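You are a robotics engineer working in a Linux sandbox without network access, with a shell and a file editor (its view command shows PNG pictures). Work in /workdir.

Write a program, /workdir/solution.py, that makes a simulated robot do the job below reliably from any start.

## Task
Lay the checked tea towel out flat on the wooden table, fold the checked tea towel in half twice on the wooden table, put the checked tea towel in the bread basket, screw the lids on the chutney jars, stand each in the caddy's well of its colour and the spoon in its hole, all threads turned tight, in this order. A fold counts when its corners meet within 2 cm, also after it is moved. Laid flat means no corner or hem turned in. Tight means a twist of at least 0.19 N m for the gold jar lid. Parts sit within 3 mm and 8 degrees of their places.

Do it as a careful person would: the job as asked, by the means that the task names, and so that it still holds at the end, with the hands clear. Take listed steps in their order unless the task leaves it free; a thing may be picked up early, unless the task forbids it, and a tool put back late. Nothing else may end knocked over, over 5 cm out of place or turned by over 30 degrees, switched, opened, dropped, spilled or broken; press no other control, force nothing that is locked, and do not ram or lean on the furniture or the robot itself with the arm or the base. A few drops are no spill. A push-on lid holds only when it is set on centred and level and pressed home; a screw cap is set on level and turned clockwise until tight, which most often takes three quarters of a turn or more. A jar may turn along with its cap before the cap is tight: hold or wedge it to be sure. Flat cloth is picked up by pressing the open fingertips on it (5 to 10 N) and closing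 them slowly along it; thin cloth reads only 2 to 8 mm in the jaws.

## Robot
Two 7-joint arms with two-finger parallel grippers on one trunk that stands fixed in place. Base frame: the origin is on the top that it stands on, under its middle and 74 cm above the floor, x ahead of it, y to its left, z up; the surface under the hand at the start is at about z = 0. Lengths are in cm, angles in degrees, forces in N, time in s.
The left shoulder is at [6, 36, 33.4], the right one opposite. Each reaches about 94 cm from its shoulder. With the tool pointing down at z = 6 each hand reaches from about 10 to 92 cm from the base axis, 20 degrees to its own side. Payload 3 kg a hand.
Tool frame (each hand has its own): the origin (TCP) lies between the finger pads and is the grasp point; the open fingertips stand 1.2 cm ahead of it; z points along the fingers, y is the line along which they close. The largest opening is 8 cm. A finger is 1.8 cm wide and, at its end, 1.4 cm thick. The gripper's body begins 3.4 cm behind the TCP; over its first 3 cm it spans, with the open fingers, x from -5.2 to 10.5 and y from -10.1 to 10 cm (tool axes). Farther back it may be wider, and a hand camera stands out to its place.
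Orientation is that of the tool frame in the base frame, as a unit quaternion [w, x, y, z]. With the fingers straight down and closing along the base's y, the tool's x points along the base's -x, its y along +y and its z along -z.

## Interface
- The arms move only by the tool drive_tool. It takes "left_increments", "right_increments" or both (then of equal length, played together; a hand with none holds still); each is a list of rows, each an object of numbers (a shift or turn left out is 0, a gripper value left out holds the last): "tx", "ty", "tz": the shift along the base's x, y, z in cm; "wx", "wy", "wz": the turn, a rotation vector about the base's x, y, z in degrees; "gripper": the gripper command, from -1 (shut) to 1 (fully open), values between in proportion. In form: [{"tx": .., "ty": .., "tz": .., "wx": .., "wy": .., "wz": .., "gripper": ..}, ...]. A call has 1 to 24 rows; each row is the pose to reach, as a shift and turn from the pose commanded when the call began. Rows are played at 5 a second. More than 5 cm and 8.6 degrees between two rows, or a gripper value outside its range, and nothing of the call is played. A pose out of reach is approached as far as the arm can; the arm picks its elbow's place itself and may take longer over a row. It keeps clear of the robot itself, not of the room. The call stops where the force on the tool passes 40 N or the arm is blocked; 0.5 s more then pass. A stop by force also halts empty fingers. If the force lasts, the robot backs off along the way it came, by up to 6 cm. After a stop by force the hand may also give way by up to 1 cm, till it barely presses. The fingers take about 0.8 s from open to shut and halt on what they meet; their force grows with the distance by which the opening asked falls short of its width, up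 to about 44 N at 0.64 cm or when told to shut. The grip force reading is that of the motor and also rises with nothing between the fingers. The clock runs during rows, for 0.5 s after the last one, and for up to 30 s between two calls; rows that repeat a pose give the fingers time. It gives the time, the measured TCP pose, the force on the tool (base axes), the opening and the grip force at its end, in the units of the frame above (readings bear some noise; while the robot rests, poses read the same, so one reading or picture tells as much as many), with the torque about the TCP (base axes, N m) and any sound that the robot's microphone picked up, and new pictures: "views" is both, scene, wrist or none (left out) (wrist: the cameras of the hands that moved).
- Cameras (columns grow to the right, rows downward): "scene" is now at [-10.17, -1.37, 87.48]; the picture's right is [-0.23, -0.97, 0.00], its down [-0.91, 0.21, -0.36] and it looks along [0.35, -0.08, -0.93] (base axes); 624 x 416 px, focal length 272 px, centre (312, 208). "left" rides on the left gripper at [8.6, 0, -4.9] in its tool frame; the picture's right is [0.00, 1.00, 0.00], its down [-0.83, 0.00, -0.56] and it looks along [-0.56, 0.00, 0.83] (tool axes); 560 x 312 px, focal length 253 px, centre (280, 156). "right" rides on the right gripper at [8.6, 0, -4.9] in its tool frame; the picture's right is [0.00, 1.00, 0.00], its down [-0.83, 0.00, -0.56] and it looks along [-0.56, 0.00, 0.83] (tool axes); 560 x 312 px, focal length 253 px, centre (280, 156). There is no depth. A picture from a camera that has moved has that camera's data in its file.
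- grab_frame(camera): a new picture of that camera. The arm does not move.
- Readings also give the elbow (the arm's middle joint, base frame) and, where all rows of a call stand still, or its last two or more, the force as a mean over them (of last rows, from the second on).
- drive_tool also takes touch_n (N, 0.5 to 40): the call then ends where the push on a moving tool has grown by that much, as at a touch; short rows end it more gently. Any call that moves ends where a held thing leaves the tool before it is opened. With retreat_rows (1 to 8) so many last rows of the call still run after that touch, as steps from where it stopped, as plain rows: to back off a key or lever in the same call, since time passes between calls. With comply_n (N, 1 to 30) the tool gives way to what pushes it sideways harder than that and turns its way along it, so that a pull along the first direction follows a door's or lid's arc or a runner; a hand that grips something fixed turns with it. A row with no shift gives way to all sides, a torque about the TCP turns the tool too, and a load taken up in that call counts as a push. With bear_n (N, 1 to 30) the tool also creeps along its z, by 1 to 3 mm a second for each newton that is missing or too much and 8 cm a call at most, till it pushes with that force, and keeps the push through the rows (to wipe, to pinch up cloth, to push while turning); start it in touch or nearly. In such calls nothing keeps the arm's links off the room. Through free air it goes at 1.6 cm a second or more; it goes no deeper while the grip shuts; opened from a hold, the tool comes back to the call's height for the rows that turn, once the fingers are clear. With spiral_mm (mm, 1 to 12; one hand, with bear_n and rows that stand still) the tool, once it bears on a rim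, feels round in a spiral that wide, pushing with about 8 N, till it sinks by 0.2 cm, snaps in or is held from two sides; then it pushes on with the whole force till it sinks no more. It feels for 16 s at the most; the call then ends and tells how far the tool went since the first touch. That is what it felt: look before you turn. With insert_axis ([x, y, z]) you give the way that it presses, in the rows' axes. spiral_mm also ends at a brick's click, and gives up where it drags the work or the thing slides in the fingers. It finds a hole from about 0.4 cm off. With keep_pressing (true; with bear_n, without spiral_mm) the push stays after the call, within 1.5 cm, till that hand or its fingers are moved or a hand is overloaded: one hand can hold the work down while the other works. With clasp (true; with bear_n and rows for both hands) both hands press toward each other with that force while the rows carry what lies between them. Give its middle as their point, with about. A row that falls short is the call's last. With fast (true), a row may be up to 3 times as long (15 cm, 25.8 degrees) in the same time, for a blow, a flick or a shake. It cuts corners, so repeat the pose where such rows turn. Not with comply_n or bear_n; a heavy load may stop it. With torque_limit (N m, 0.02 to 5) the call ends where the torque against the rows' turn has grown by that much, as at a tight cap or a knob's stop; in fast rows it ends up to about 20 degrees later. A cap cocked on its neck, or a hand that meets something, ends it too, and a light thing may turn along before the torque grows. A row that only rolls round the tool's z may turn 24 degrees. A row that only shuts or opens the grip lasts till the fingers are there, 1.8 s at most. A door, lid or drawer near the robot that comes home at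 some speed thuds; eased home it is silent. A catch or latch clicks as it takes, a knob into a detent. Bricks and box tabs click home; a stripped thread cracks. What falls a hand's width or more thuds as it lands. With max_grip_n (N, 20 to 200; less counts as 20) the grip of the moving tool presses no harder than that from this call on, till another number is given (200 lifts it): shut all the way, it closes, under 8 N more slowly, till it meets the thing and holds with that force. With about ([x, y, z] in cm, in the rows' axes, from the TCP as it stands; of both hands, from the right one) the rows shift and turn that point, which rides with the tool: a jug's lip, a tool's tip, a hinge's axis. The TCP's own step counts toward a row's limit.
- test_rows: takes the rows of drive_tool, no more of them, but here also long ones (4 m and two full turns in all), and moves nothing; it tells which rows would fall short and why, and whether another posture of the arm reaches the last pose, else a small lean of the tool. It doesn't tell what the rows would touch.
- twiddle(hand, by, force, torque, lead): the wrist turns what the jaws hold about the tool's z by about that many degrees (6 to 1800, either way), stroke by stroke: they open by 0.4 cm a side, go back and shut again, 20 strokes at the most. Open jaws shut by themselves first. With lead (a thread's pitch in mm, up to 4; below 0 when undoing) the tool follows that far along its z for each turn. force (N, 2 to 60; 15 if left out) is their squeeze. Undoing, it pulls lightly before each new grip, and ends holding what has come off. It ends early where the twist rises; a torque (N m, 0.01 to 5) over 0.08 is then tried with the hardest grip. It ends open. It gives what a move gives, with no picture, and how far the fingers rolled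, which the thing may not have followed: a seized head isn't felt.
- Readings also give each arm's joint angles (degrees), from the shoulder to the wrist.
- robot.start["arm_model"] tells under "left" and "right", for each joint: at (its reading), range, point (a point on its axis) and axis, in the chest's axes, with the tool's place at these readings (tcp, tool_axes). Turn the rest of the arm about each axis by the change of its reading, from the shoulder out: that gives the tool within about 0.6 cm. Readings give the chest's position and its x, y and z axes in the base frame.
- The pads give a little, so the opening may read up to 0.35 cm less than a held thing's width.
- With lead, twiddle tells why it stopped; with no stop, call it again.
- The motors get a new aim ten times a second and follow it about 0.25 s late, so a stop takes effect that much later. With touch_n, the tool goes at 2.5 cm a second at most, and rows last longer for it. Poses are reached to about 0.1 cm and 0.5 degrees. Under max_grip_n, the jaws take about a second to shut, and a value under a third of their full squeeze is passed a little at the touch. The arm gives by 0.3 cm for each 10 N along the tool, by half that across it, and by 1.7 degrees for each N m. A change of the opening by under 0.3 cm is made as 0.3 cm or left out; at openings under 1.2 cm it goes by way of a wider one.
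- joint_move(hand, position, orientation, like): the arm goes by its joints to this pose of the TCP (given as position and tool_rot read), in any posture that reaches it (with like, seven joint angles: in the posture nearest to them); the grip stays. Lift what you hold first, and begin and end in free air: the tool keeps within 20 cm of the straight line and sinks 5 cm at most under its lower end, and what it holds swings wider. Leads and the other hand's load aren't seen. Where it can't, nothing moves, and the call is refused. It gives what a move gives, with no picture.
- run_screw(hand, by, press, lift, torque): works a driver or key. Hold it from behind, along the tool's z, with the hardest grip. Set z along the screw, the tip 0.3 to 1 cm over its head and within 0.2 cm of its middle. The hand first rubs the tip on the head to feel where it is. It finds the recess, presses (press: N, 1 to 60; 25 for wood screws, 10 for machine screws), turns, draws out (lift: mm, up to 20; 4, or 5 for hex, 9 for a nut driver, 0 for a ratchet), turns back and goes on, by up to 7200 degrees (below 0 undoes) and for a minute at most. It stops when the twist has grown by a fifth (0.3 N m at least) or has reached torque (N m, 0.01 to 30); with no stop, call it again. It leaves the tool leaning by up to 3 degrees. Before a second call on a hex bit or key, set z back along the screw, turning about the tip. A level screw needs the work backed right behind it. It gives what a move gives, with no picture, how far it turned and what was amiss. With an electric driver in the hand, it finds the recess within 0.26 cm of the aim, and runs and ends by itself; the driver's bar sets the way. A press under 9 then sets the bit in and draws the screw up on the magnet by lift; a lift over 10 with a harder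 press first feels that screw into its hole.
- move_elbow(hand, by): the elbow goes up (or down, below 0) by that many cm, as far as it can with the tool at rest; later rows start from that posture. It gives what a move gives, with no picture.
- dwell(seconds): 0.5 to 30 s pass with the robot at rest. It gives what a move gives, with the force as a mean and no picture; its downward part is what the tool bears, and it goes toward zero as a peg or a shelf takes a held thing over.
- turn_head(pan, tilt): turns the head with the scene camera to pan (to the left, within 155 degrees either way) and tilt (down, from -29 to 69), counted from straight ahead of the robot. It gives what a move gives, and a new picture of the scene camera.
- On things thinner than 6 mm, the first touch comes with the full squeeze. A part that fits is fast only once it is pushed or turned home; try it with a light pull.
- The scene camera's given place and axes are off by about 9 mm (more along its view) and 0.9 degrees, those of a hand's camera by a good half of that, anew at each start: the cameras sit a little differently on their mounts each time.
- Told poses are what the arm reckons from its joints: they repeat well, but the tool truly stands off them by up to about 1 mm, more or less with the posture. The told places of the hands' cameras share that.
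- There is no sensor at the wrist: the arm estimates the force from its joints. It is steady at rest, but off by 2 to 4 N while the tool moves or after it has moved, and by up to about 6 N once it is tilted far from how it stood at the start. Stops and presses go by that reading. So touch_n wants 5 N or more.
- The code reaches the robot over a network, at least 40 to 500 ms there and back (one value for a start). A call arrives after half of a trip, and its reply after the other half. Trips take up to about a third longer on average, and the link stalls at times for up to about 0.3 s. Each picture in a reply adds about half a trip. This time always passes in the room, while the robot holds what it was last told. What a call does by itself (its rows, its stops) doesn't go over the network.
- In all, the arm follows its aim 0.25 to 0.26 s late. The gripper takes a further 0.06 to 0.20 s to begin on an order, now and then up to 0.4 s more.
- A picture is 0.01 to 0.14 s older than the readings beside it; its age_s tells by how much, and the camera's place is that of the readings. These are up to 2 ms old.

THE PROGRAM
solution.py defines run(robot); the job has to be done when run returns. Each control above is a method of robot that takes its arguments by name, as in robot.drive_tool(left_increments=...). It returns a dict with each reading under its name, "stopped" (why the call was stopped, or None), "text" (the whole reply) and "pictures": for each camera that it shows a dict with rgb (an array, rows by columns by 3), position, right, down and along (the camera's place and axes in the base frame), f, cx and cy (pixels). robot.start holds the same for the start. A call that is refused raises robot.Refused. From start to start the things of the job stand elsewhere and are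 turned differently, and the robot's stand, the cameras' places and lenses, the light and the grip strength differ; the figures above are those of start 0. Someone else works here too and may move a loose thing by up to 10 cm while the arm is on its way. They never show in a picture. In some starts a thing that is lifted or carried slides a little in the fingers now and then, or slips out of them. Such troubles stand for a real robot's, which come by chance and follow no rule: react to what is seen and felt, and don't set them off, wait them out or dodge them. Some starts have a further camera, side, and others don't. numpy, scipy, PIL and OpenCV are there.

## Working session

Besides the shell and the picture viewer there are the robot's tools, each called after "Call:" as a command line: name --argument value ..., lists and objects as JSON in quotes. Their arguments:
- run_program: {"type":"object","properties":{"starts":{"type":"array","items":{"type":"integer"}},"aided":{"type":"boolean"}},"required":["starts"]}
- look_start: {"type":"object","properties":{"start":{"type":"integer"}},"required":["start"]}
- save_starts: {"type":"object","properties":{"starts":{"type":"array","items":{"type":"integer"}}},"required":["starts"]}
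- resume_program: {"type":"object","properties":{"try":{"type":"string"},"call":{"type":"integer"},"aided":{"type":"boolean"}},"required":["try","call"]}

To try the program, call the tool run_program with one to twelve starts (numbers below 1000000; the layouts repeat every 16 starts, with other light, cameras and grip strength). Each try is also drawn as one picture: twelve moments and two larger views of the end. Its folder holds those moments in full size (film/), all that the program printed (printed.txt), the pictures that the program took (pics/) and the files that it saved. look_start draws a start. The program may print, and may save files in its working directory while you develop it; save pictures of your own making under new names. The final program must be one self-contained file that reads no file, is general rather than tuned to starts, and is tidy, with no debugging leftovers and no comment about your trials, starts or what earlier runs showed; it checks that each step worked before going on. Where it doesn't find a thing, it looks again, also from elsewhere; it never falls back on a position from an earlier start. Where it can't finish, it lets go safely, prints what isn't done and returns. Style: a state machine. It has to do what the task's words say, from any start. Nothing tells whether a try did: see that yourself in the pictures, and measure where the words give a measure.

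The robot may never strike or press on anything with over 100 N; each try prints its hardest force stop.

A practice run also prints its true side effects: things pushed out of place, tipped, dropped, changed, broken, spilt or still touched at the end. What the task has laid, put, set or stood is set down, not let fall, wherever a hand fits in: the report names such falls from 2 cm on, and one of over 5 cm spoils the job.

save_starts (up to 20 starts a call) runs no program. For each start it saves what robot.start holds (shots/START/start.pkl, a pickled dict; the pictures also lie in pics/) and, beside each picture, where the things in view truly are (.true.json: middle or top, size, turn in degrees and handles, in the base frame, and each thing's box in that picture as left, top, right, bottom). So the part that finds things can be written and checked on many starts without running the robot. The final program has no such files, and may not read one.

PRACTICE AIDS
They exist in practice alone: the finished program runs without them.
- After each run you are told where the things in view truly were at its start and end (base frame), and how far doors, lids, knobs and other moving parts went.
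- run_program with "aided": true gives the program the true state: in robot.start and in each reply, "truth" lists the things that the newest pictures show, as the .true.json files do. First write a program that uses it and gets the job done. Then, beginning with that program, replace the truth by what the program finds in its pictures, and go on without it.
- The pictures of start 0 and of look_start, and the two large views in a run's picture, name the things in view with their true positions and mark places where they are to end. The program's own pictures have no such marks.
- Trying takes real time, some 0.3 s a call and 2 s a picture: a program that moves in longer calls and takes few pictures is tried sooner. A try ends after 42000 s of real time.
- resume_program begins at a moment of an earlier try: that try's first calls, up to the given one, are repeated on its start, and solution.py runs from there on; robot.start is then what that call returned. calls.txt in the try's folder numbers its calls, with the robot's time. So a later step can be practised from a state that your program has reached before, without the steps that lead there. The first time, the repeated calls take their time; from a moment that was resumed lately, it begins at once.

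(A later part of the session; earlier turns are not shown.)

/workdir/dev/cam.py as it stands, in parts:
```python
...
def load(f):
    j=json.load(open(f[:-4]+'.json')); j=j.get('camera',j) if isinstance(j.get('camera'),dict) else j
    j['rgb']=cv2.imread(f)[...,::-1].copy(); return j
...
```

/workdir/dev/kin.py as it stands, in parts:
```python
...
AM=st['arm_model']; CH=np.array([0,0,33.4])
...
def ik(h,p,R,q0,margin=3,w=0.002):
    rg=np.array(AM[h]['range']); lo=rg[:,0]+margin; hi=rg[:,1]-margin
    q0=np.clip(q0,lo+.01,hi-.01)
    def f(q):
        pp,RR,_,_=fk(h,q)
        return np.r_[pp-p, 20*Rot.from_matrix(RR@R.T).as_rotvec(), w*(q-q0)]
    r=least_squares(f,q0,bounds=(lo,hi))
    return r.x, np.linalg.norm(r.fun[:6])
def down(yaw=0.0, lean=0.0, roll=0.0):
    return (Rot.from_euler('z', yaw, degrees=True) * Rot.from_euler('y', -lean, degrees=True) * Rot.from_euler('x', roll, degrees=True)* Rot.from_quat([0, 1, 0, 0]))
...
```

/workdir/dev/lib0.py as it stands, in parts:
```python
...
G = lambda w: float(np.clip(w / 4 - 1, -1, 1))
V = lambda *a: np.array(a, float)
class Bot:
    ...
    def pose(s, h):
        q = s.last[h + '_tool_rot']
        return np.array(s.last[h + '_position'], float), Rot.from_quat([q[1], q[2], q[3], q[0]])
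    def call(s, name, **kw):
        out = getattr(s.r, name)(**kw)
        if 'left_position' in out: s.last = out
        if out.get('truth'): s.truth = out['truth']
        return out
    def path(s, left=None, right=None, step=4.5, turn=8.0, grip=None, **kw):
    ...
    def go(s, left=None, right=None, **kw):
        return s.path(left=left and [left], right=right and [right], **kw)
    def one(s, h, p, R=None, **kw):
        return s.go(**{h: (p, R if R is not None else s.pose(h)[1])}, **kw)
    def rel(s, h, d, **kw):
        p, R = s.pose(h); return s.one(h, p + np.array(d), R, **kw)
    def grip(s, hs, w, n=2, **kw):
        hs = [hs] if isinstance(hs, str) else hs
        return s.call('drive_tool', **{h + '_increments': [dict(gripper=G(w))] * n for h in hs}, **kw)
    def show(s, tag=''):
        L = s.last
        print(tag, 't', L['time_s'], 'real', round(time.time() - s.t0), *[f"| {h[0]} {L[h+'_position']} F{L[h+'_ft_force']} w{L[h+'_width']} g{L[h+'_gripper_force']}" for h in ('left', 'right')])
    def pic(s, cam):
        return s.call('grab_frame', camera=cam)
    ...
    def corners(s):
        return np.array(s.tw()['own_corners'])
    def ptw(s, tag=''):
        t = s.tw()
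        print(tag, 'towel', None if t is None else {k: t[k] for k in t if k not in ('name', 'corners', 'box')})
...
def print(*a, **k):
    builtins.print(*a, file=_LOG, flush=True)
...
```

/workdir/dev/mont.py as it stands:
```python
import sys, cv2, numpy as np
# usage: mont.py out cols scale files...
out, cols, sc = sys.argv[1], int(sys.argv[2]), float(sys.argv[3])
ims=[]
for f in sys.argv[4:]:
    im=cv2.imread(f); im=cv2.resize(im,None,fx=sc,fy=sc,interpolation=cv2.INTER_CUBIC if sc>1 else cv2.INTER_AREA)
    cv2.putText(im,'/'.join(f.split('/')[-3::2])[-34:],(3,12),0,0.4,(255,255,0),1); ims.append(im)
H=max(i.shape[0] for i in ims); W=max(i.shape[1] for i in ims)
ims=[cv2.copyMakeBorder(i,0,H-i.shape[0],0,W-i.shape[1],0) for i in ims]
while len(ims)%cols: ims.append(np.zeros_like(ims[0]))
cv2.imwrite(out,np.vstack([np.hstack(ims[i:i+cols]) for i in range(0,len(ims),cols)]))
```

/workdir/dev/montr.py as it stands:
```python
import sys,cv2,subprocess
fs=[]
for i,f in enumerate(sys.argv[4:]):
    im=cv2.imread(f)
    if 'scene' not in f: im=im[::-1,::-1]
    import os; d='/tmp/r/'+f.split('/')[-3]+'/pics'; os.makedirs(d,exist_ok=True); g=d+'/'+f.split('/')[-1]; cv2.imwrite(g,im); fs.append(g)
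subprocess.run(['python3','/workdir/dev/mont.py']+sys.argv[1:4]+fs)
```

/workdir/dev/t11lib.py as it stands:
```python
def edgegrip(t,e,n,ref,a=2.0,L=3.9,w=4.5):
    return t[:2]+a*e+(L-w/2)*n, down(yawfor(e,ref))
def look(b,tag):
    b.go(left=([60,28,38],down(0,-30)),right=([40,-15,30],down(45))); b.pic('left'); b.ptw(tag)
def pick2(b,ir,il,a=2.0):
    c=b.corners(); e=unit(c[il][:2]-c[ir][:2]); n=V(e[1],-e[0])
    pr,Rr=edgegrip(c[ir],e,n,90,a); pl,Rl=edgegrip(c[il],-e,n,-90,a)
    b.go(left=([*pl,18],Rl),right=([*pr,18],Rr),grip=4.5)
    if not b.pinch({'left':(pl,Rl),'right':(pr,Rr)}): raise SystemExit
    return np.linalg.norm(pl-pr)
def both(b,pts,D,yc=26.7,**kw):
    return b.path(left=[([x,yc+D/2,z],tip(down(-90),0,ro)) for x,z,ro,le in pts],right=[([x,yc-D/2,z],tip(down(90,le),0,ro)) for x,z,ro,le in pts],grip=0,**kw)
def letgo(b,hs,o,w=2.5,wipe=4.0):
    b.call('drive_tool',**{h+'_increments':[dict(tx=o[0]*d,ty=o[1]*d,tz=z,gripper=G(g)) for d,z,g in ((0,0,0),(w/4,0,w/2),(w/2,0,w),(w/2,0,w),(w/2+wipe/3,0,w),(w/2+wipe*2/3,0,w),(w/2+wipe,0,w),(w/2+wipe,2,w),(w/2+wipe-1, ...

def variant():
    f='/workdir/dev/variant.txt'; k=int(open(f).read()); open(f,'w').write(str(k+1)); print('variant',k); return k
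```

```bash
cd /workdir; tail -3 runs/029_start9/calls.txt; cat > /tmp/k.py <<'E'
import sys; sys.path.insert(0,'/workdir/dev')
from kin import *
import math
def tip(R, dirdeg, ang):
    a = math.radians(dirdeg)
    return Rot.from_rotvec(np.array([math.sin(a), -math.cos(a), 0]) * math.radians(ang)) * R
print(AM['right']['range'])
for cx,cy in ((16,-56),(21,-57.7)):
  for le in (0,10):
    q=np.array([-20,10,0,150,0,30,90.])
    for dx,z,ro in ((10,24,15),(0,24,30),(-12,23,40),(-12,19,40),(-7,16,35),(2,8,20),(6,4.5,15),(9.5,4,15)):
        q,e=ik('right',np.array([cx+dx,cy,z]),tip(down(90,le),180,ro).as_matrix(),q)
        print(cx,le,dx,z,ro,round(e,1),np.round(q))
E
python3 /tmp/k.py; python3 - <<'E'
import json,glob
t=json.load(open(glob.glob('/workdir/shots/9/*scene*.true.json')[0] if glob.glob('/workdir/shots/9/*scene*.true.json') else glob.glob('/workdir/shots/9/pics/*scene*.true.json')[0]))
for x in (t if isinstance(t,list) else t['things']): print(x)
E
```

```text
72 179.2 s drive_tool
73 184.3 s drive_tool
74 184.4 s grab_frame
[[-164.0, 164.0], [-99.0, 99.0], [-164.0, 164.0], [6.0, 174.0], [-164.0, 164.0], [-33.0, 179.0], [-209.0, 119.0]]
16 0 10 24 15 8.7 [-45.  -9.  11. 152. 161. -30.  70.]
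16 0 0 24 30 9.8 [-105.  -17.   62.  160.  161.  -30.   59.]
16 0 -12 23 40 6.1 [-137.  -29.   78.  165.  161.  -30.   40.]
16 0 -12 19 40 3.9 [-151.  -26.   95.  163.  161.  -30.   47.]
16 0 -7 16 35 3.7 [-160.  -20.  112.  159.  161.  -30.   56.]
16 0 2 8 20 5.1 [-161.  -15.  128.  158.  161.  -21.   74.]
16 0 6 4.5 15 6.4 [-161.  -24.  138.  155.  161.  -11.   86.]
16 0 9.5 4 15 7.0 [-161.  -27.  142.  151.  161.  -12.   90.]
16 10 10 24 15 10.6 [ -1.  -9. -36. 152. 161. -30.  70.]
16 10 0 24 30 12.0 [-105.  -12.   59.  160.  161.  -30.   58.]
16 10 -12 23 40 8.5 [-147.  -26.   84.  163.  161.  -30.   39.]
16 10 -12 19 40 6.3 [-161.  -24.  100.  161.  161.  -30.   44.]
16 10 -7 16 35 6.2 [-161.  -16.  109.  160.  161.  -30.   54.]
16 10 2 8 20 7.8 [-161.   -6.  121.  159.  161.  -24.   67.]
16 10 6 4.5 15 9.5 [-161.  -17.  135.  158.  161.  -12.   83.]
16 10 9.5 4 15 10.1 [-161.  -22.  141.  153.  161.  -11.   89.]
21 0 10 24 15 9.2 [-49.  -4.  17. 145. 161. -30.  73.]
21 0 0 24 30 10.7 [-110.  -15.   72.  154.  161.  -30.   63.]
21 0 -12 23 40 8.0 [-135.  -27.   84.  161.  161.  -30.   47.]
21 0 -12 19 40 5.9 [-151.  -24.  102.  159.  161.  -30.   52.]
21 0 -7 16 35 5.4 [-161.  -19.  118.  155.  161.  -30.   61.]
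21 0 2 8 20 6.5 [-161.  -19.  133.  151.  161.  -22.   79.]
21 0 6 4.5 15 7.5 [-161.  -27.  141.  148.  161.  -13.   89.]
21 0 9.5 4 15 8.1 [-161.  -31.  144.  143.  161.  -15.   92.]
21 10 10 24 15 11.1 [ 31.  -7. -65. 145. 161. -30.  72.]
21 10 0 24 30 12.9 [  72.    8. -114.  154.  161.  -30.   63.]
21 10 -12 23 40 10.4 [ 36.  23. -92. 160. 161. -30.  47.]
21 10 -12 19 40 8.2 [ 18.  21. -72. 158. 161. -30.  51.]
21 10 -7 16 35 7.7 [  0.  16. -48. 154. 161. -30.  59.]
21 10 2 8 20 3.7 [-50.  23.   7. 141. 161. -30.  66.]
21 10 6 4.5 15 2.3 [-54.  31.  14. 133. 161. -30.  68.]
21 10 9.5 4 15 3.0 [-51.  33.  15. 129. 161. -30.  71.]
{'name': 'checked tea towel', 'centre': [22.6, -24.2, 1.8], 'corners': [[16.7, -30.6, 1.6], [27.2, -39.4, 1.0], [36.9, -20.6, 0.1], [18.7, -11.8, 0.1]], 'top_z': 6.3, 'own_corners': [[19.6, -16.6, 0.1], [14.1, -22.2, 2.0], [29.0, -35.4, 0.3], [36.9, -20.6, 0.1]], 'lies_open': 0.31, 'box': [324, 158, 396, 229]}
{'name': 'wooden table', 'top': [36.9, -26.2, 0.0], 'size': [153.4, 82.0], 'yaw': -90.0}
{'name': 'wooden caddy', 'centre': [20.8, 2.0, 1.2], 'size': [8.0, 15.6, 2.4], 'yaw': -101.0, 'tilt': 0, 'foot_top_z': [0.0, 2.4], 'box': [269, 195, 295, 242]}
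{'name': 'cilantro chutney jar', 'centre': [31.1, 17.5, 3.0], 'size': [5.2, 5.2, 5.2], 'yaw': -90.0, 'tilt': 0, 'foot_top_z': [0.4, 5.6], 'box': [221, 187, 240, 206]}
{'name': 'tomato chutney jar', 'centre': [23.3, 17.5, 3.0], 'size': [5.2, 5.2, 5.2], 'yaw': -90.0, 'tilt': 0, 'foot_top_z': [0.4, 5.6], 'box': [224, 209, 243, 228]}
{'name': 'chutney spoon', 'centre': [19.4, 14.3, 6.3], 'size': [2.1, 0.8, 11.9], 'yaw': -90.0, 'tilt': 0, 'foot_top_z': [0.4, 12.3], 'box': [235, 218, 246, 230]}
{'name': 'gold jar lid', 'centre': [15.5, 17.5, 1.1], 'size': [5.4, 5.4, 1.4], 'yaw': -90.0, 'tilt': 0, 'foot_top_z': [0.4, 1.8], 'box': [228, 234, 246, 252]}
{'name': 'gold jar lid', 'centre': [7.7, 17.5, 1.1], 'size': [5.4, 5.4, 1.4], 'yaw': -90.0, 'tilt': 0, 'foot_top_z': [0.4, 1.8], 'box': [231, 258, 249, 276]}
{'name': 'leaflet', 'centre': [63.1, -25.7, 13.3], 'size': [42.0, 19.3, 26.5], 'yaw': -81.0, 'tilt': 0, 'foot_top_z': [0.0, 26.5], 'box': [270, 17, 393, 140]}
{'name': 'bread basket', 'centre': [21.0, -57.7, 2.0], 'size': [23.0, 28.0, 4.0], 'yaw': -86.0, 'tilt': 0, 'foot_top_z': [0.0, 4.0], 'box': [410, 141, 486, 172]}
```

```bash
cd /workdir; sed -i 's/0,30,90\.\]/0,30,-130.]/' /tmp/k.py; python3 /tmp/k.py
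```

```text
[[-164.0, 164.0], [-99.0, 99.0], [-164.0, 164.0], [6.0, 174.0], [-164.0, 164.0], [-33.0, 179.0], [-209.0, 119.0]]
16 0 10 24 15 0.0 [ -38.  -34.   -2.  164.  -12.   62. -123.]
16 0 0 24 30 0.0 [ -45.  -42.   -2.  169.  -23.   75. -125.]
16 0 -12 23 40 0.4 [  3. -96. -61. 171. -66. 140. -97.]
16 0 -12 19 40 1.4 [  4. -96. -73. 171. -74. 140. -94.]
16 0 -7 16 35 0.6 [ 10. -96. -79. 171. -78. 133. -88.]
16 0 2 8 20 0.0 [ 15. -96. -99. 170. -98. 114. -85.]
16 0 6 4.5 15 0.0 [  21.  -96. -106.  166. -105.  107.  -82.]
16 0 9.5 4 15 0.0 [  31.  -96. -105.  161. -103.  105.  -77.]
16 10 10 24 15 0.0 [ -36.  -30.   -7.  160.   -6.   68. -127.]
16 10 0 24 30 0.0 [ -44.  -35.   -7.  165.  -19.   80. -127.]
16 10 -12 23 40 0.0 [ -27.  -54.  -41.  171.  -50.  100. -118.]
16 10 -12 19 40 0.0 [ -10.  -66.  -64.  171.  -63.  111. -105.]
16 10 -7 16 35 0.0 [  1. -63. -72. 169. -63. 103. -98.]
16 10 2 8 20 0.0 [ 19. -68. -95. 165. -78.  87. -88.]
16 10 6 4.5 15 0.0 [  28.  -72. -104.  161.  -85.   82.  -84.]
16 10 9.5 4 15 0.0 [  36.  -74. -105.  157.  -84.   82.  -80.]
21 0 10 24 15 0.0 [ -34.  -24.   -3.  156.  -11.   60. -120.]
21 0 0 24 30 0.0 [ -40.  -30.   -2.  162.  -22.   73. -121.]
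21 0 -12 23 40 0.0 [ -31.  -44.  -26.  171.  -45.   87. -118.]
21 0 -12 19 40 0.0 [  -8.  -50.  -53.  171.  -59.   94. -104.]
21 0 -7 16 35 0.0 [  3. -41. -61. 168. -57.  82. -98.]
21 0 2 8 20 0.0 [ 34. -44. -94. 162. -72.  65. -83.]
21 0 6 4.5 15 0.0 [  47.  -49. -106.  157.  -80.   61.  -76.]
21 0 9.5 4 15 0.0 [  55.  -52. -108.  153.  -79.   63.  -74.]
21 10 10 24 15 0.0 [ -33.  -20.   -7.  152.   -4.   66. -125.]
21 10 0 24 30 0.0 [ -38.  -25.   -7.  157.  -16.   78. -124.]
21 10 -12 23 40 0.0 [ -48.  -34.  -11.  167.  -32.   82. -128.]
21 10 -12 19 40 0.0 [ -49.  -27.  -12.  169.  -34.   74. -124.]
21 10 -7 16 35 0.0 [ -45.  -19.  -11.  167.  -27.   65. -122.]
21 10 2 8 20 0.0 [ -41.   -0.   -8.  164.  -13.   38. -125.]
21 10 6 4.5 15 0.0 [ -41.    9.   -4.  161.   -6.   28. -128.]
21 10 9.5 4 15 0.0 [ -40.   13.   -1.  156.   -4.   29. -126.]
```

```bash
cd /workdir; cat > dev/t18.py <<'E'
def sweep(b,h,edge,n,R,L=3.9,w=5.0,z0=1.75,press=.3,zo=0):
    """inner finger stays at L inside the edge, the outer one sweeps"""
    p=edge+(L-w/2)*n
    b.one(h,[*p,z0+3],R,grip=w)
    d=V(*p,0)-b.pose(h)[0]
    b.call('drive_tool',**{h+'_increments':[dict(tx=d[0],ty=d[1],tz=d[2]+z0+z) for z in (1.5,.8,.45,.3,.2,.1,0,-press*.4,-press*.8,-press,-press)]}); b.show('pressed')
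    dz=float(np.clip(b.pose(h)[0][2]-z0,-.15,.6))
    ws=list(np.linspace(w,0,8)[1:])+[0,0]
    b.call('drive_tool',**{h+'_increments':[dict(gripper=G(x),tz=dz,tx=n[0]*(w-max(x,.8))/2*zo,ty=n[1]*(w-max(x,.8))/2*zo) for x in ws]},views='wrist'); b.show('shut'); print(b.last['stopped'])
def run(robot):
    b=Bot(robot); v=variant(); b.pic('left'); b.ptw()
    try:
        c=b.corners(); k=c.mean(0)[:2]
        if v==0:
            b.path(left=[([k[0]-.6,k[1]-.6,8],down(-20))],grip=0)
            b.path(left=[([k[0]-.6,k[1]-.6,3],down(-20))],step=2)
            b.path(left=[([k[0]-.6,k[1]-.6,1.4],down(-20))],step=.3); b.show('press')
            b.rel('left',[0,0,12],views='wrist'); b.ptw('pressed')
        b.go(left=([45,45,30],down(0)),grip=4)
        R=down(0,15); edge=V(53.0,10.6); n=V(0,1)
        b.one('right',[53,12,16],R,grip=5,views='wrist')
        sweep(b,'right',edge,n,R,z0=1.8,zo=[1,0][v%2]); b.ptw('gripped')
        p=b.pose('right')[0]
        b.path(right=[([p[0],p[1]+1,5],R),([p[0],p[1]+6,15],R),([p[0],p[1]+10,24],R)],step=2.5,grip=0,views='wrist'); b.show(); b.ptw('hang')
        C=V(21,-57.7); ya=4.0; u=V(math.cos(math.radians(ya)),math.sin(math.radians(ya)))
        def at(s,z,ro): return ([*(C+s*u),z],tip(down(90+ya,15),180+ya,ro))
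        b.path(right=[([44,0,30],down(20,15)),([40,-40,28],down(70,15)),at(10,26,15),at(-10.5,25,35)],step=4,grip=0,views='both'); b.show(); b.ptw('over'); print(b.last['right_joint angles'])
        b.path(right=[at(-10.5,18,35),at(-6,14.5,30),at(2,7,20),at(6,4.5,15),at(9.5,4.2,15)],step=2,grip=0,views='both'); b.show(); b.ptw('in'); print(b.last['right_joint angles'])
        b.grip('right',3.5,n=1); b.rel('right',[0,0,10],views='wrist')
        b.one('right',[24,-62,22],down(90,-10),views='wrist'); b.ptw('end')
    except SystemExit: print('abort')
E
echo 0 > dev/variant.txt; cat dev/lib0.py dev/t11lib.py dev/t18.py > solution.py
cat > dev/last.sh <<'E'
#!/bin/bash
# last.sh [n-th last run] [npics] [cols] [scale]
D=$(ls -d /workdir/runs/* | tail -${1:-1} | head -1); echo $D; cut -c1-260 $D/log.txt
python3 /workdir/dev/montr.py /tmp/m${1:-1}.png ${3:-3} ${4:-0.8} $(ls $D/pics/*_left.png $D/pics/*_right.png 2>/dev/null| sort | tail -${2:-9})
E
chmod +x dev/last.sh
```

```text
(no output)
```

Call:
resume_program --try "runs/029_start9" --call 74 --aided true

```text
start 9: the program ran to its end; ended at 220 s after 17 calls; force stops 0; side effects: none; picture: runs/030_start9/film.png
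truly, at the start (base frame, cm): checked tea towel middle [22.6, -24.2, 1.8], its own corners [[19.6, -16.6, 0.1], [14.1, -22.2, 2.0], [29.0, -35.4, 0.3], [36.9, -20.6, 0.1]], 31% lying open; wooden table top [36.9, -26.2, 0.0], turned -90.0 degrees; wooden caddy middle [20.8, 2.0, 1.2], turned -101.0 degrees; cilantro chutney jar middle [31.1, 17.5, 3.0], turned -90.0 degrees; tomato chutney jar middle [23.3, 17.5, 3.0], turned -90.0 degrees; chutney spoon middle [19.4, 14.3, 6.3], turned -90.0 degrees; gold jar lid middle [15.5, 17.5, 1.1], turned -90.0 degrees; gold jar lid middle [7.7, 17.5, 1.1], turned -90.0 degrees; leaflet middle [63.1, -25.7, 13.3], turned -81.0 degrees; bread basket middle [21.0, -57.7, 2.0], turned -86.0 degrees
truly, at the end (base frame, cm): checked tea towel middle [22.2, -57.2, 1.7], its own corners [[18.4, -50.4, 1.1], [13.5, -50.5, 0.6], [12.5, -51.3, 0.8], [12.9, -51.2, 0.9]], 25% lying open; wooden table top [36.9, -26.2, 0.0], turned -90.0 degrees; bread basket top [21.0, -57.7, 0.5], turned -86.0 degrees; wooden caddy middle [20.8, 2.0, 1.2], turned -101.0 degrees; cilantro chutney jar middle [31.1, 17.5, 3.0], turned -90.0 degrees; tomato chutney jar middle [23.3, 17.5, 3.0], turned -90.0 degrees; chutney spoon middle [19.4, 14.3, 6.3], turned -90.0 degrees; gold jar lid middle [15.5, 17.5, 1.1], turned -90.0 degrees; gold jar lid middle [7.7, 17.5, 1.1], turned -90.0 degrees; bread basket middle [21.0, -57.7, 2.0], turned -86.0 degrees
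```

```bash
cd /workdir; dev/last.sh
```

```text
/workdir/runs/030_start9
variant 0
 towel {'centre': [53.2, 20.4, 0.4], 'top_z': 1.9, 'own_corners': [[60.9, 28.5, 0.1], [60.2, 29.8, 0.1], [61.3, 30.0, 0.7], [61.9, 29.2, 1.5]], 'lies_open': 0.27}
press t 189.3 real 6 | l [60.54, 28.76, 1.67] F[-0.6, 0.3, 7.1] w0.0 g21.9 | r [40.0, -14.97, 30.03] F[1.0, 0.5, 0.7] w3.47 g0.1
pressed towel {'centre': [53.2, 20.4, 0.4], 'top_z': 1.9, 'own_corners': [[60.9, 28.5, 0.1], [60.2, 29.8, 0.1], [61.3, 30.0, 0.4], [61.9, 29.3, 1.2]], 'lies_open': 0.27}
pressed t 199.1 real 19 | l [45.05, 44.96, 30.02] F[0.8, 0.0, 0.2] w4.0 g0.0 | r [53.05, 12.01, 1.68] F[-0.2, 0.1, 3.5] w4.96 g0.1
shut t 201.5 real 27 | l [45.05, 44.96, 30.02] F[0.8, -0.1, 0.3] w4.0 g0.0 | r [53.1, 14.09, 1.71] F[0.7, -0.4, 3.2] w0.91 g0.1
stopped in row 6 (right hand): the held thing left the tool; the commanded pose is now the measured one
gripped towel {'centre': [53.2, 22.1, 0.4], 'top_z': 1.9, 'own_corners': [[61.0, 30.0, 0.1], [60.3, 31.3, 0.1], [61.4, 31.5, 0.4], [62.0, 30.8, 1.2]], 'lies_open': 0.26}
 t 204.4 real 39 | l [45.05, 44.96, 30.02] F[0.8, 0.0, 0.3] w4.0 g0.1 | r [53.06, 24.1, 23.95] F[0.0, 0.7, -0.1] w0.42 g30.2
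hang towel {'centre': [53.0, 24.9, 13.7], 'top_z': 24.1, 'own_corners': [[60.4, 23.3, 4.5], [59.2, 24.8, 4.0], [60.3, 26.4, 4.3], [61.4, 27.1, 5.5]], 'lies_open': 0.08}
 t 211.5 real 70 | l [45.05, 44.96, 30.01] F[0.1, -0.6, 0.3] w4.0 g0.0 | r [10.47, -58.42, 25.03] F[0.0, 0.2, -0.3] w0.41 g29.5
over towel {'centre': [7.8, -58.1, 14.9], 'top_z': 25.2, 'own_corners': [[8.7, -51.5, 5.6], [6.9, -52.2, 5.4], [5.3, -51.5, 5.8], [5.0, -50.8, 7.2]], 'lies_open': 0.1}
[-39.9, -35.4, -20.0, 162.4, -30.2, 87.2, -130.7]
 t 215.9 real 96 | l [45.05, 44.96, 30.02] F[-0.1, -0.5, 0.4] w4.0 g0.0 | r [30.57, -57.01, 4.19] F[-0.7, -0.1, -0.5] w0.41 g29.8
in towel {'centre': [22.2, -57.3, 1.9], 'top_z': 4.7, 'own_corners': [[18.5, -50.4, 1.2], [13.5, -50.5, 0.6], [12.5, -51.4, 0.8], [12.9, -51.2, 0.9]], 'lies_open': 0.24}
[-24.9, 13.5, -14.2, 154.2, 7.6, 34.2, -138.3]
end towel {'centre': [22.2, -57.2, 1.7], 'top_z': 3.9, 'own_corners': [[18.4, -50.4, 1.1], [13.5, -50.5, 0.6], [12.5, -51.3, 0.8], [12.9, -51.2, 0.9]], 'lies_open': 0.25}
```

View /tmp/m1.png

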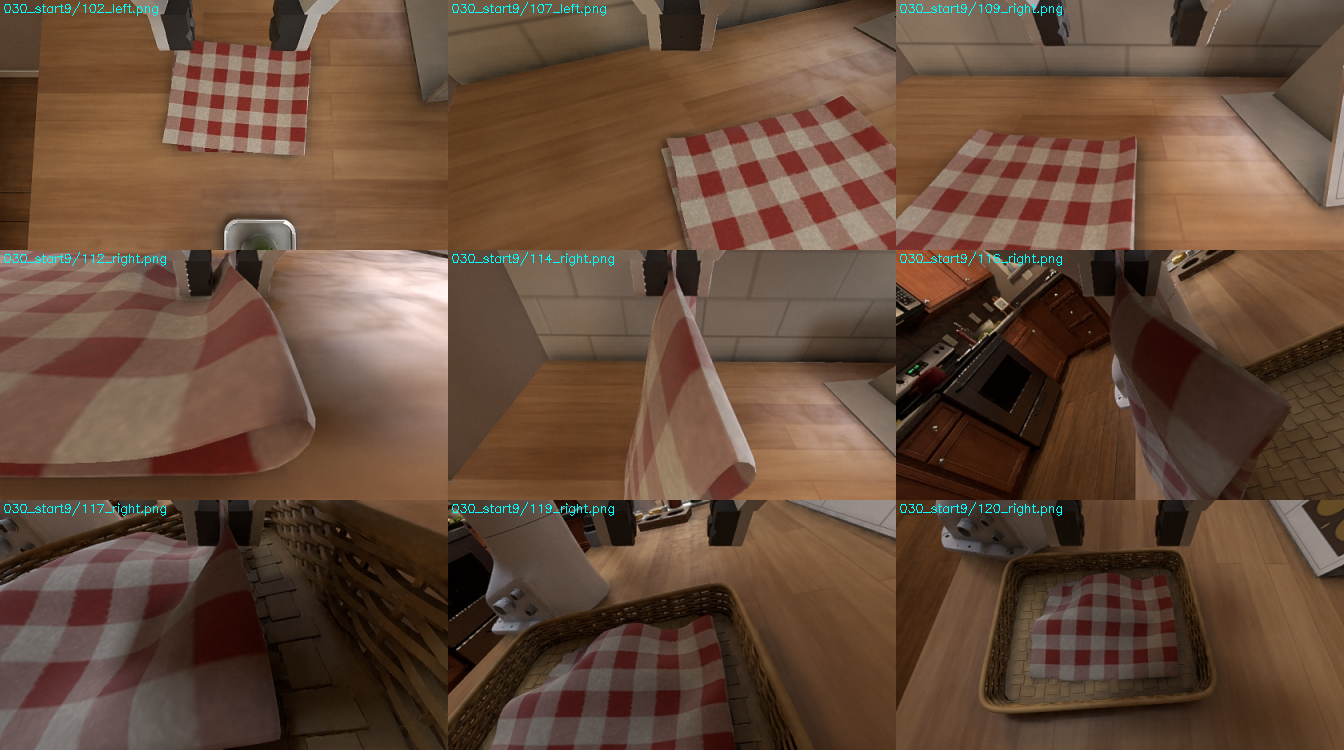

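```bash
cd /workdir; tail -8 runs/030_start9/calls.txt; cat > dev/t19.py <<'E'
def run(robot):
    b=Bot(robot); v=variant()
    C=V(21,-57.7); ya=4.0; u=V(math.cos(math.radians(ya)),math.sin(math.radians(ya)))
    def at(s,z,ro): return ([*(C+s*u),z],tip(down(90+ya,15),180+ya,ro))
    P=[[at(-7,25,35),at(-7,20.6,35),at(-4,19.8,35),at(0,16.5,35),at(7.5,8,35),at(10,4.8,25)],
       [at(-14,25,45),at(-14,20.5,45),at(-9,19.5,45),at(-3,15,40),at(5,8,35),at(10,4.8,25)]][v]
    b.path(right=P[:2],step=2,grip=0,views='both'); b.show(); b.ptw('in'); print(b.last['right_joint angles'])
    b.path(right=P[2:4],step=2,grip=0,views='both'); b.show(); b.ptw('in'); print(b.last['right_joint angles'])
    b.path(right=P[4:],step=2,grip=0,views='both'); b.show(); b.ptw('in'); print(b.last['right_joint angles'])
    b.grip('right',2.5,n=1); b.rel('right',[0,0,10])
    b.one('right',[22,-62,22],down(90,-10),views='wrist'); b.ptw('end')
E
echo 0 > dev/variant.txt; cat dev/lib0.py dev/t11lib.py dev/t19.py > solution.py
```

```text
84 201.5 s drive_tool
85 204.4 s drive_tool
86 209.9 s drive_tool
87 211.5 s drive_tool
88 215.9 s drive_tool
89 217.2 s drive_tool
90 218.5 s drive_tool
91 220.0 s drive_tool
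```

Call:
resume_program --try "runs/030_start9" --call 87 --aided true

```text
start 9: the program ran to its end; ended at 222 s after 6 calls; force stops 0; side effects: none; picture: runs/031_start9/film.png
truly, at the start (base frame, cm): checked tea towel middle [22.6, -24.2, 1.8], its own corners [[19.6, -16.6, 0.1], [14.1, -22.2, 2.0], [29.0, -35.4, 0.3], [36.9, -20.6, 0.1]], 31% lying open; wooden table top [36.9, -26.2, 0.0], turned -90.0 degrees; wooden caddy middle [20.8, 2.0, 1.2], turned -101.0 degrees; cilantro chutney jar middle [31.1, 17.5, 3.0], turned -90.0 degrees; tomato chutney jar middle [23.3, 17.5, 3.0], turned -90.0 degrees; chutney spoon middle [19.4, 14.3, 6.3], turned -90.0 degrees; gold jar lid middle [15.5, 17.5, 1.1], turned -90.0 degrees; gold jar lid middle [7.7, 17.5, 1.1], turned -90.0 degrees; leaflet middle [63.1, -25.7, 13.3], turned -81.0 degrees; bread basket middle [21.0, -57.7, 2.0], turned -86.0 degrees
truly, at the end (base frame, cm): checked tea towel middle [22.4, -57.1, 0.9], its own corners [[14.8, -49.0, 0.6], [14.4, -50.8, 0.6], [12.4, -49.6, 1.1], [12.6, -50.3, 1.7]], 27% lying open; wooden table top [36.9, -26.2, 0.0], turned -90.0 degrees; bread basket top [21.0, -57.7, 0.5], turned -86.0 degrees; wooden caddy middle [20.8, 2.0, 1.2], turned -101.0 degrees; cilantro chutney jar middle [31.1, 17.5, 3.0], turned -90.0 degrees; tomato chutney jar middle [23.3, 17.5, 3.0], turned -90.0 degrees; chutney spoon middle [19.4, 14.3, 6.3], turned -90.0 degrees; gold jar lid middle [15.5, 17.5, 1.1], turned -90.0 degrees; gold jar lid middle [7.7, 17.5, 1.1], turned -90.0 degrees; bread basket middle [21.0, -57.7, 2.0], turned -86.0 degrees
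```

Call:
resume_program --try "runs/030_start9" --call 87 --aided true

```text
start 9: the program ran to its end; ended at 223 s after 6 calls; force stops 0; side effects: none; picture: runs/032_start9/film.png
truly, at the start (base frame, cm): checked tea towel middle [22.6, -24.2, 1.8], its own corners [[19.6, -16.6, 0.1], [14.1, -22.2, 2.0], [29.0, -35.4, 0.3], [36.9, -20.6, 0.1]], 31% lying open; wooden table top [36.9, -26.2, 0.0], turned -90.0 degrees; wooden caddy middle [20.8, 2.0, 1.2], turned -101.0 degrees; cilantro chutney jar middle [31.1, 17.5, 3.0], turned -90.0 degrees; tomato chutney jar middle [23.3, 17.5, 3.0], turned -90.0 degrees; chutney spoon middle [19.4, 14.3, 6.3], turned -90.0 degrees; gold jar lid middle [15.5, 17.5, 1.1], turned -90.0 degrees; gold jar lid middle [7.7, 17.5, 1.1], turned -90.0 degrees; leaflet middle [63.1, -25.7, 13.3], turned -81.0 degrees; bread basket middle [21.0, -57.7, 2.0], turned -86.0 degrees
truly, at the end (base frame, cm): checked tea towel middle [22.3, -57.3, 0.8], its own corners [[13.4, -49.2, 0.6], [12.8, -49.9, 0.7], [12.7, -49.8, 1.4], [13.3, -49.7, 1.9]], 27% lying open; wooden table top [36.9, -26.2, 0.0], turned -90.0 degrees; bread basket top [21.0, -57.7, 0.5], turned -86.0 degrees; wooden caddy middle [20.8, 2.0, 1.2], turned -101.0 degrees; cilantro chutney jar middle [31.1, 17.5, 3.0], turned -90.0 degrees; tomato chutney jar middle [23.3, 17.5, 3.0], turned -90.0 degrees; chutney spoon middle [19.4, 14.3, 6.3], turned -90.0 degrees; gold jar lid middle [15.5, 17.5, 1.1], turned -90.0 degrees; gold jar lid middle [7.7, 17.5, 1.1], turned -90.0 degrees; bread basket middle [21.0, -57.7, 2.0], turned -86.0 degrees
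```

```bash
cd /workdir; dev/last.sh 2 4 4 0.6; dev/last.sh 1 4 4 0.6; python3 dev/mont.py /tmp/m.png 1 1 /tmp/m2.png /tmp/m1.png
```

```text
/workdir/runs/031_start9
variant 0
 t 213.3 real 9 | l [45.06, 44.99, 29.99] F[0.0, -0.6, 0.5] w4.0 g0.0 | r [14.14, -58.2, 20.64] F[0.0, -1.2, 1.3] w0.41 g29.4
in towel {'centre': [12.7, -58.0, 10.5], 'top_z': 20.8, 'own_corners': [[17.6, -52.6, 1.4], [15.6, -52.9, 0.9], [14.1, -51.9, 0.9], [8.3, -51.4, 3.4]], 'lies_open': 0.1}
[-35.7, -24.8, -19.9, 162.2, -26.8, 77.8, -126.1]
 t 215.1 real 18 | l [45.06, 44.99, 29.99] F[0.2, -0.5, 0.1] w4.0 g0.0 | r [20.98, -57.73, 16.42] F[-1.4, -0.3, 1.3] w0.41 g29.1
in towel {'centre': [17.6, -57.6, 7.0], 'top_z': 16.6, 'own_corners': [[16.9, -50.8, 0.6], [14.2, -51.8, 0.6], [12.3, -50.1, 0.9], [12.1, -50.8, 1.3]], 'lies_open': 0.13}
[-28.9, -10.0, -17.3, 156.9, -18.7, 69.2, -122.0]
 t 217.6 real 31 | l [45.06, 44.99, 29.99] F[0.1, -0.6, 0.2] w4.0 g0.1 | r [30.98, -56.98, 4.82] F[-0.6, 0.6, 1.1] w0.41 g30.2
in towel {'centre': [22.3, -57.1, 1.3], 'top_z': 5.3, 'own_corners': [[14.8, -49.0, 0.6], [14.4, -50.8, 0.6], [12.4, -49.6, 1.3], [12.7, -50.3, 1.8]], 'lies_open': 0.25}
[-26.5, 15.3, -10.8, 148.8, -2.2, 44.7, -126.3]
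end towel {'centre': [22.4, -57.1, 0.9], 'top_z': 2.5, 'own_corners': [[14.8, -49.0, 0.6], [14.4, -50.8, 0.6], [12.4, -49.6, 1.1], [12.6, -50.3, 1.7]], 'lies_open': 0.27}
/workdir/runs/032_start9
variant 1
 t 213.3 real 8 | l [45.06, 44.99, 29.98] F[0.0, -0.6, 0.3] w4.0 g0.0 | r [7.05, -58.67, 20.49] F[-0.1, -0.9, 1.4] w0.41 g29.3
in towel {'centre': [4.9, -58.7, 10.7], 'top_z': 20.8, 'own_corners': [[6.7, -51.7, 3.0], [4.5, -52.0, 1.0], [3.6, -51.8, 1.2], [3.3, -51.3, 2.5]], 'lies_open': 0.09}
[-41.7, -25.4, -21.3, 165.5, -38.2, 82.1, -125.2]
 t 215.4 real 19 | l [45.06, 44.99, 29.99] F[-0.1, -0.7, 0.4] w4.0 g0.0 | r [18.06, -57.88, 14.96] F[-2.2, -0.3, 1.8] w0.41 g29.0
in towel {'centre': [11.1, -58.1, 7.4], 'top_z': 15.2, 'own_corners': [[6.8, -50.5, 0.9], [5.6, -51.2, 0.6], [4.3, -51.0, 1.1], [3.7, -50.6, 2.8]], 'lies_open': 0.19}
[-31.2, -7.5, -17.3, 158.5, -22.7, 68.9, -119.9]
 t 218.1 real 34 | l [45.06, 44.99, 29.99] F[0.3, -0.1, 1.1] w4.0 g0.1 | r [31.02, -57.09, 4.83] F[-1.3, 0.8, 0.2] w0.41 g30.1
in towel {'centre': [22.2, -57.3, 1.3], 'top_z': 5.3, 'own_corners': [[13.4, -49.2, 0.6], [12.9, -49.9, 0.7], [12.7, -49.8, 1.4], [13.3, -49.7, 1.9]], 'lies_open': 0.25}
[-28.0, 15.4, -9.5, 148.6, -3.0, 44.9, -125.9]
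end towel {'centre': [22.3, -57.3, 0.8], 'top_z': 2.1, 'own_corners': [[13.4, -49.2, 0.6], [12.8, -49.9, 0.7], [12.7, -49.8, 1.4], [13.3, -49.7, 1.9]], 'lies_open': 0.27}
```

View /tmp/m.png

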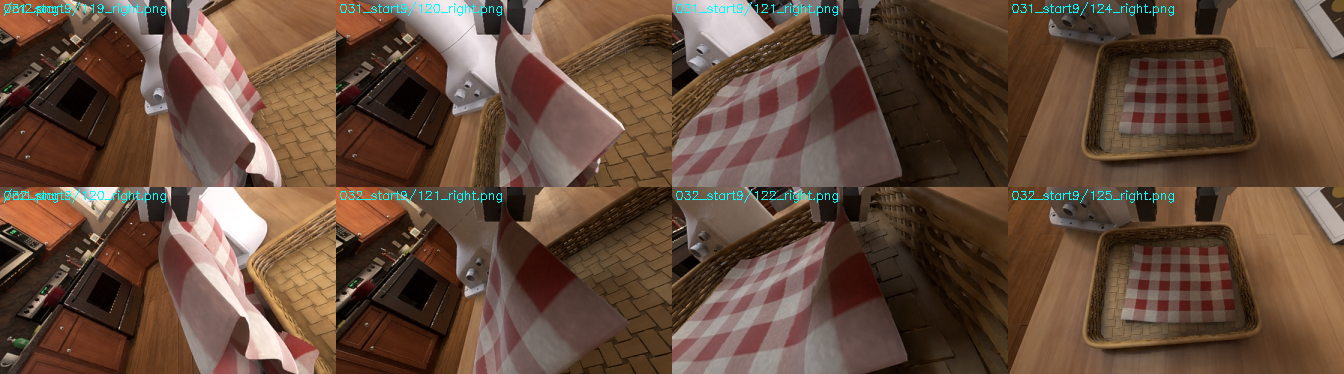

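```bash
cd /workdir; for s in 0 1 3 4 7 9; do echo "S$s"; grep -E "^(trail|laid|edge|flat) " runs/014_start$s/log.txt | cut -c1-200; ls runs/014_start$s/pics/*right.png | xargs -n1 basename | tr '\n' ' '; echo; done
```

```text
S0
trail towel {'centre': [51.2, 31.0, 2.9], 'top_z': 18.2, 'own_corners': [[45.7, 16.7, 0.1], [52.1, 10.7, 0.1], [53.1, 28.1, 0.2], [49.3, 42.9, 18.2]], 'lies_open': 0.36}
laid towel {'centre': [58.8, 27.6, 1.1], 'top_z': 3.5, 'own_corners': [[54.3, 14.6, 0.1], [65.8, 5.4, 1.0], [40.0, 34.3, 0.3], [63.4, 45.8, 3.3]], 'lies_open': 0.5}
edge towel {'centre': [48.3, 22.5, 30.6], 'top_z': 36.4, 'own_corners': [[45.2, 8.8, 36.4], [47.4, 15.4, 23.9], [40.0, 24.0, 18.0], [49.7, 42.2, 36.3]], 'lies_open': 0.3}
flat towel {'centre': [64.0, 22.8, 1.1], 'top_z': 3.7, 'own_corners': [[63.2, 8.9, 1.1], [58.5, 14.4, 0.1], [46.7, 24.3, 0.3], [67.2, 46.2, 3.3]], 'lies_open': 0.46}
000_right.png 013_right.png 025_right.png 038_right.png 
S1
trail towel {'centre': [50.7, 30.5, 3.1], 'top_z': 18.1, 'own_corners': [[56.0, 18.4, 1.5], [50.9, 12.0, 0.1], [43.9, 30.9, 1.3], [49.5, 42.9, 18.1]], 'lies_open': 0.36}
laid towel {'centre': [58.6, 27.7, 0.7], 'top_z': 5.1, 'own_corners': [[43.0, 20.2, 0.1], [63.6, 6.7, 0.1], [43.4, 31.2, 0.4], [61.0, 45.8, 5.1]], 'lies_open': 0.52}
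edge towel {'centre': [48.7, 27.7, 22.5], 'top_z': 36.2, 'own_corners': [[45.3, 8.9, 35.0], [50.8, 9.5, 9.3], [41.2, 40.4, 7.7], [49.9, 42.6, 36.2]], 'lies_open': 0.17}
flat towel {'centre': [55.4, 27.6, 0.4], 'top_z': 4.0, 'own_corners': [[63.3, 9.2, 0.2], [44.5, 8.4, 0.1], [38.3, 45.8, 0.4], [68.0, 44.2, 4.0]], 'lies_open': 0.82}
000_right.png 015_right.png 040_right.png 052_right.png 
S3
trail towel {'centre': [49.8, 32.0, 3.4], 'top_z': 18.1, 'own_corners': [[53.1, 18.7, 1.1], [49.6, 11.7, 0.1], [49.6, 33.9, 0.3], [49.4, 42.9, 17.8]], 'lies_open': 0.34}
laid towel {'centre': [58.7, 29.3, 0.5], 'top_z': 3.3, 'own_corners': [[43.7, 21.1, 0.2], [65.9, 5.0, 1.2], [43.5, 36.3, 0.5], [63.4, 46.0, 2.9]], 'lies_open': 0.53}
000_right.png 013_right.png 032_right.png 
S4
trail towel {'centre': [50.3, 30.0, 3.2], 'top_z': 18.3, 'own_corners': [[47.6, 16.9, 0.3], [53.7, 11.0, 0.1], [53.3, 26.1, 0.9], [49.3, 43.3, 18.3]], 'lies_open': 0.37}
laid towel {'centre': [59.7, 27.1, 1.4], 'top_z': 3.8, 'own_corners': [[57.9, 14.9, 2.2], [64.4, 5.5, 1.0], [62.8, 24.1, 0.2], [63.3, 46.4, 3.3]], 'lies_open': 0.35}
000_right.png 015_right.png 026_right.png 
S7
trail towel {'centre': [51.8, 33.8, 3.6], 'top_z': 18.2, 'own_corners': [[52.6, 18.6, 1.6], [51.8, 15.1, 0.1], [44.5, 43.6, 2.6], [50.8, 43.0, 17.5]], 'lies_open': 0.34}
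laid towel {'centre': [61.7, 31.1, 0.7], 'top_z': 3.5, 'own_corners': [[67.0, 23.8, 2.2], [60.4, 8.6, 0.1], [46.8, 39.7, 0.3], [64.7, 46.0, 2.8]], 'lies_open': 0.43}
000_right.png 021_right.png 033_right.png 
S9
trail towel {'centre': [51.5, 30.6, 3.1], 'top_z': 18.2, 'own_corners': [[45.2, 21.9, 0.1], [56.2, 10.6, 0.1], [47.4, 29.0, 0.1], [49.6, 43.0, 18.2]], 'lies_open': 0.39}
laid towel {'centre': [58.9, 27.2, 0.5], 'top_z': 3.2, 'own_corners': [[48.3, 17.5, 0.1], [61.3, 3.4, 0.1], [40.6, 34.8, 0.3], [63.3, 46.0, 3.2]], 'lies_open': 0.57}
edge towel {'centre': [48.7, 26.1, 23.4], 'top_z': 36.6, 'own_corners': [[45.8, 8.8, 34.5], [44.8, 9.8, 10.5], [40.1, 34.7, 9.8], [50.0, 42.7, 36.3]], 'lies_open': 0.16}
flat towel {'centre': [56.9, 25.9, 0.3], 'top_z': 4.2, 'own_corners': [[64.4, 10.0, 0.1], [46.1, 3.7, 0.1], [38.9, 42.4, 0.4], [68.1, 44.2, 4.2]], 'lies_open': 0.82}
000_right.png 014_right.png 025_right.png 037_right.png 
```

```bash
cd /workdir; python3 dev/montr.py /tmp/m.png 3 0.85 runs/014_start0/pics/013_right.png runs/014_start1/pics/015_right.png runs/014_start3/pics/013_right.png runs/014_start4/pics/015_right.png runs/014_start7/pics/021_right.png runs/014_start9/pics/014_right.png runs/014_start0/pics/025_right.png runs/014_start1/pics/040_right.png runs/014_start3/pics/032_right.png runs/014_start4/pics/026_right.png runs/014_start7/pics/033_right.png runs/014_start9/pics/025_right.png
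```

```text
(no output)
```

View /tmp/m.png

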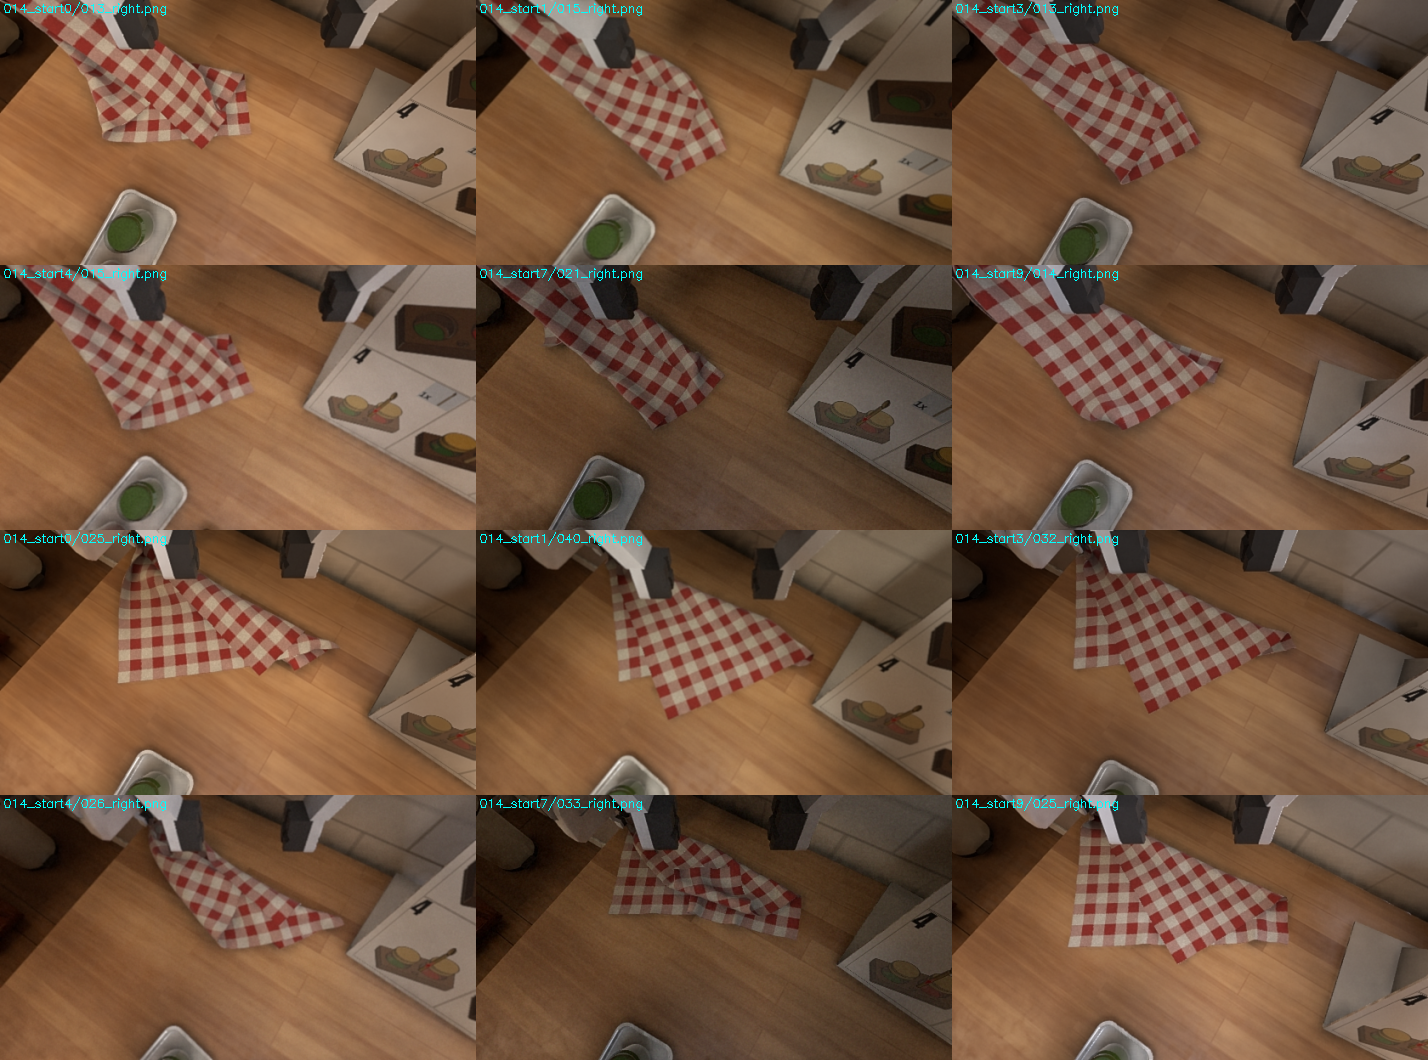

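```bash
cd /workdir; sed -n 36,44p runs/016_start9/calls.txt; cat > dev/t20.py <<'E'
def run(robot):
    b=Bot(robot); v=variant(); b.pic('left'); b.ptw()
    c=b.corners(); m=(c[0]+c[3])[:2]/2-V(2.2,0); R=down(0,15)
    b.go(left=([*m,8],R),grip=8)
    b.path(left=[([*m,3],R)],step=2); b.path(left=[([*m,1.25],R)],step=.3); b.show('press')
    for k in range(2):
        b.path(left=[([m[0]+2*(k+1),m[1],1.25],R)],step=.7); b.show('drag'); b.pic('scene'); b.ptw()
    b.rel('left',[-1,0,10]); b.go(left=([58,28,38],down(0,-30))); b.pic('left'); b.ptw('after')
E
echo 0 > dev/variant.txt; cat dev/lib0.py dev/t11lib.py dev/t20.py > solution.py
```

```text
36 87.5 s drive_tool
37 91.6 s drive_tool
38 91.7 s grab_frame
39 96.4 s drive_tool
40 96.5 s grab_frame
41 99.6 s drive_tool
42 103.3 s drive_tool
43 103.5 s grab_frame
44 106.5 s drive_tool
```

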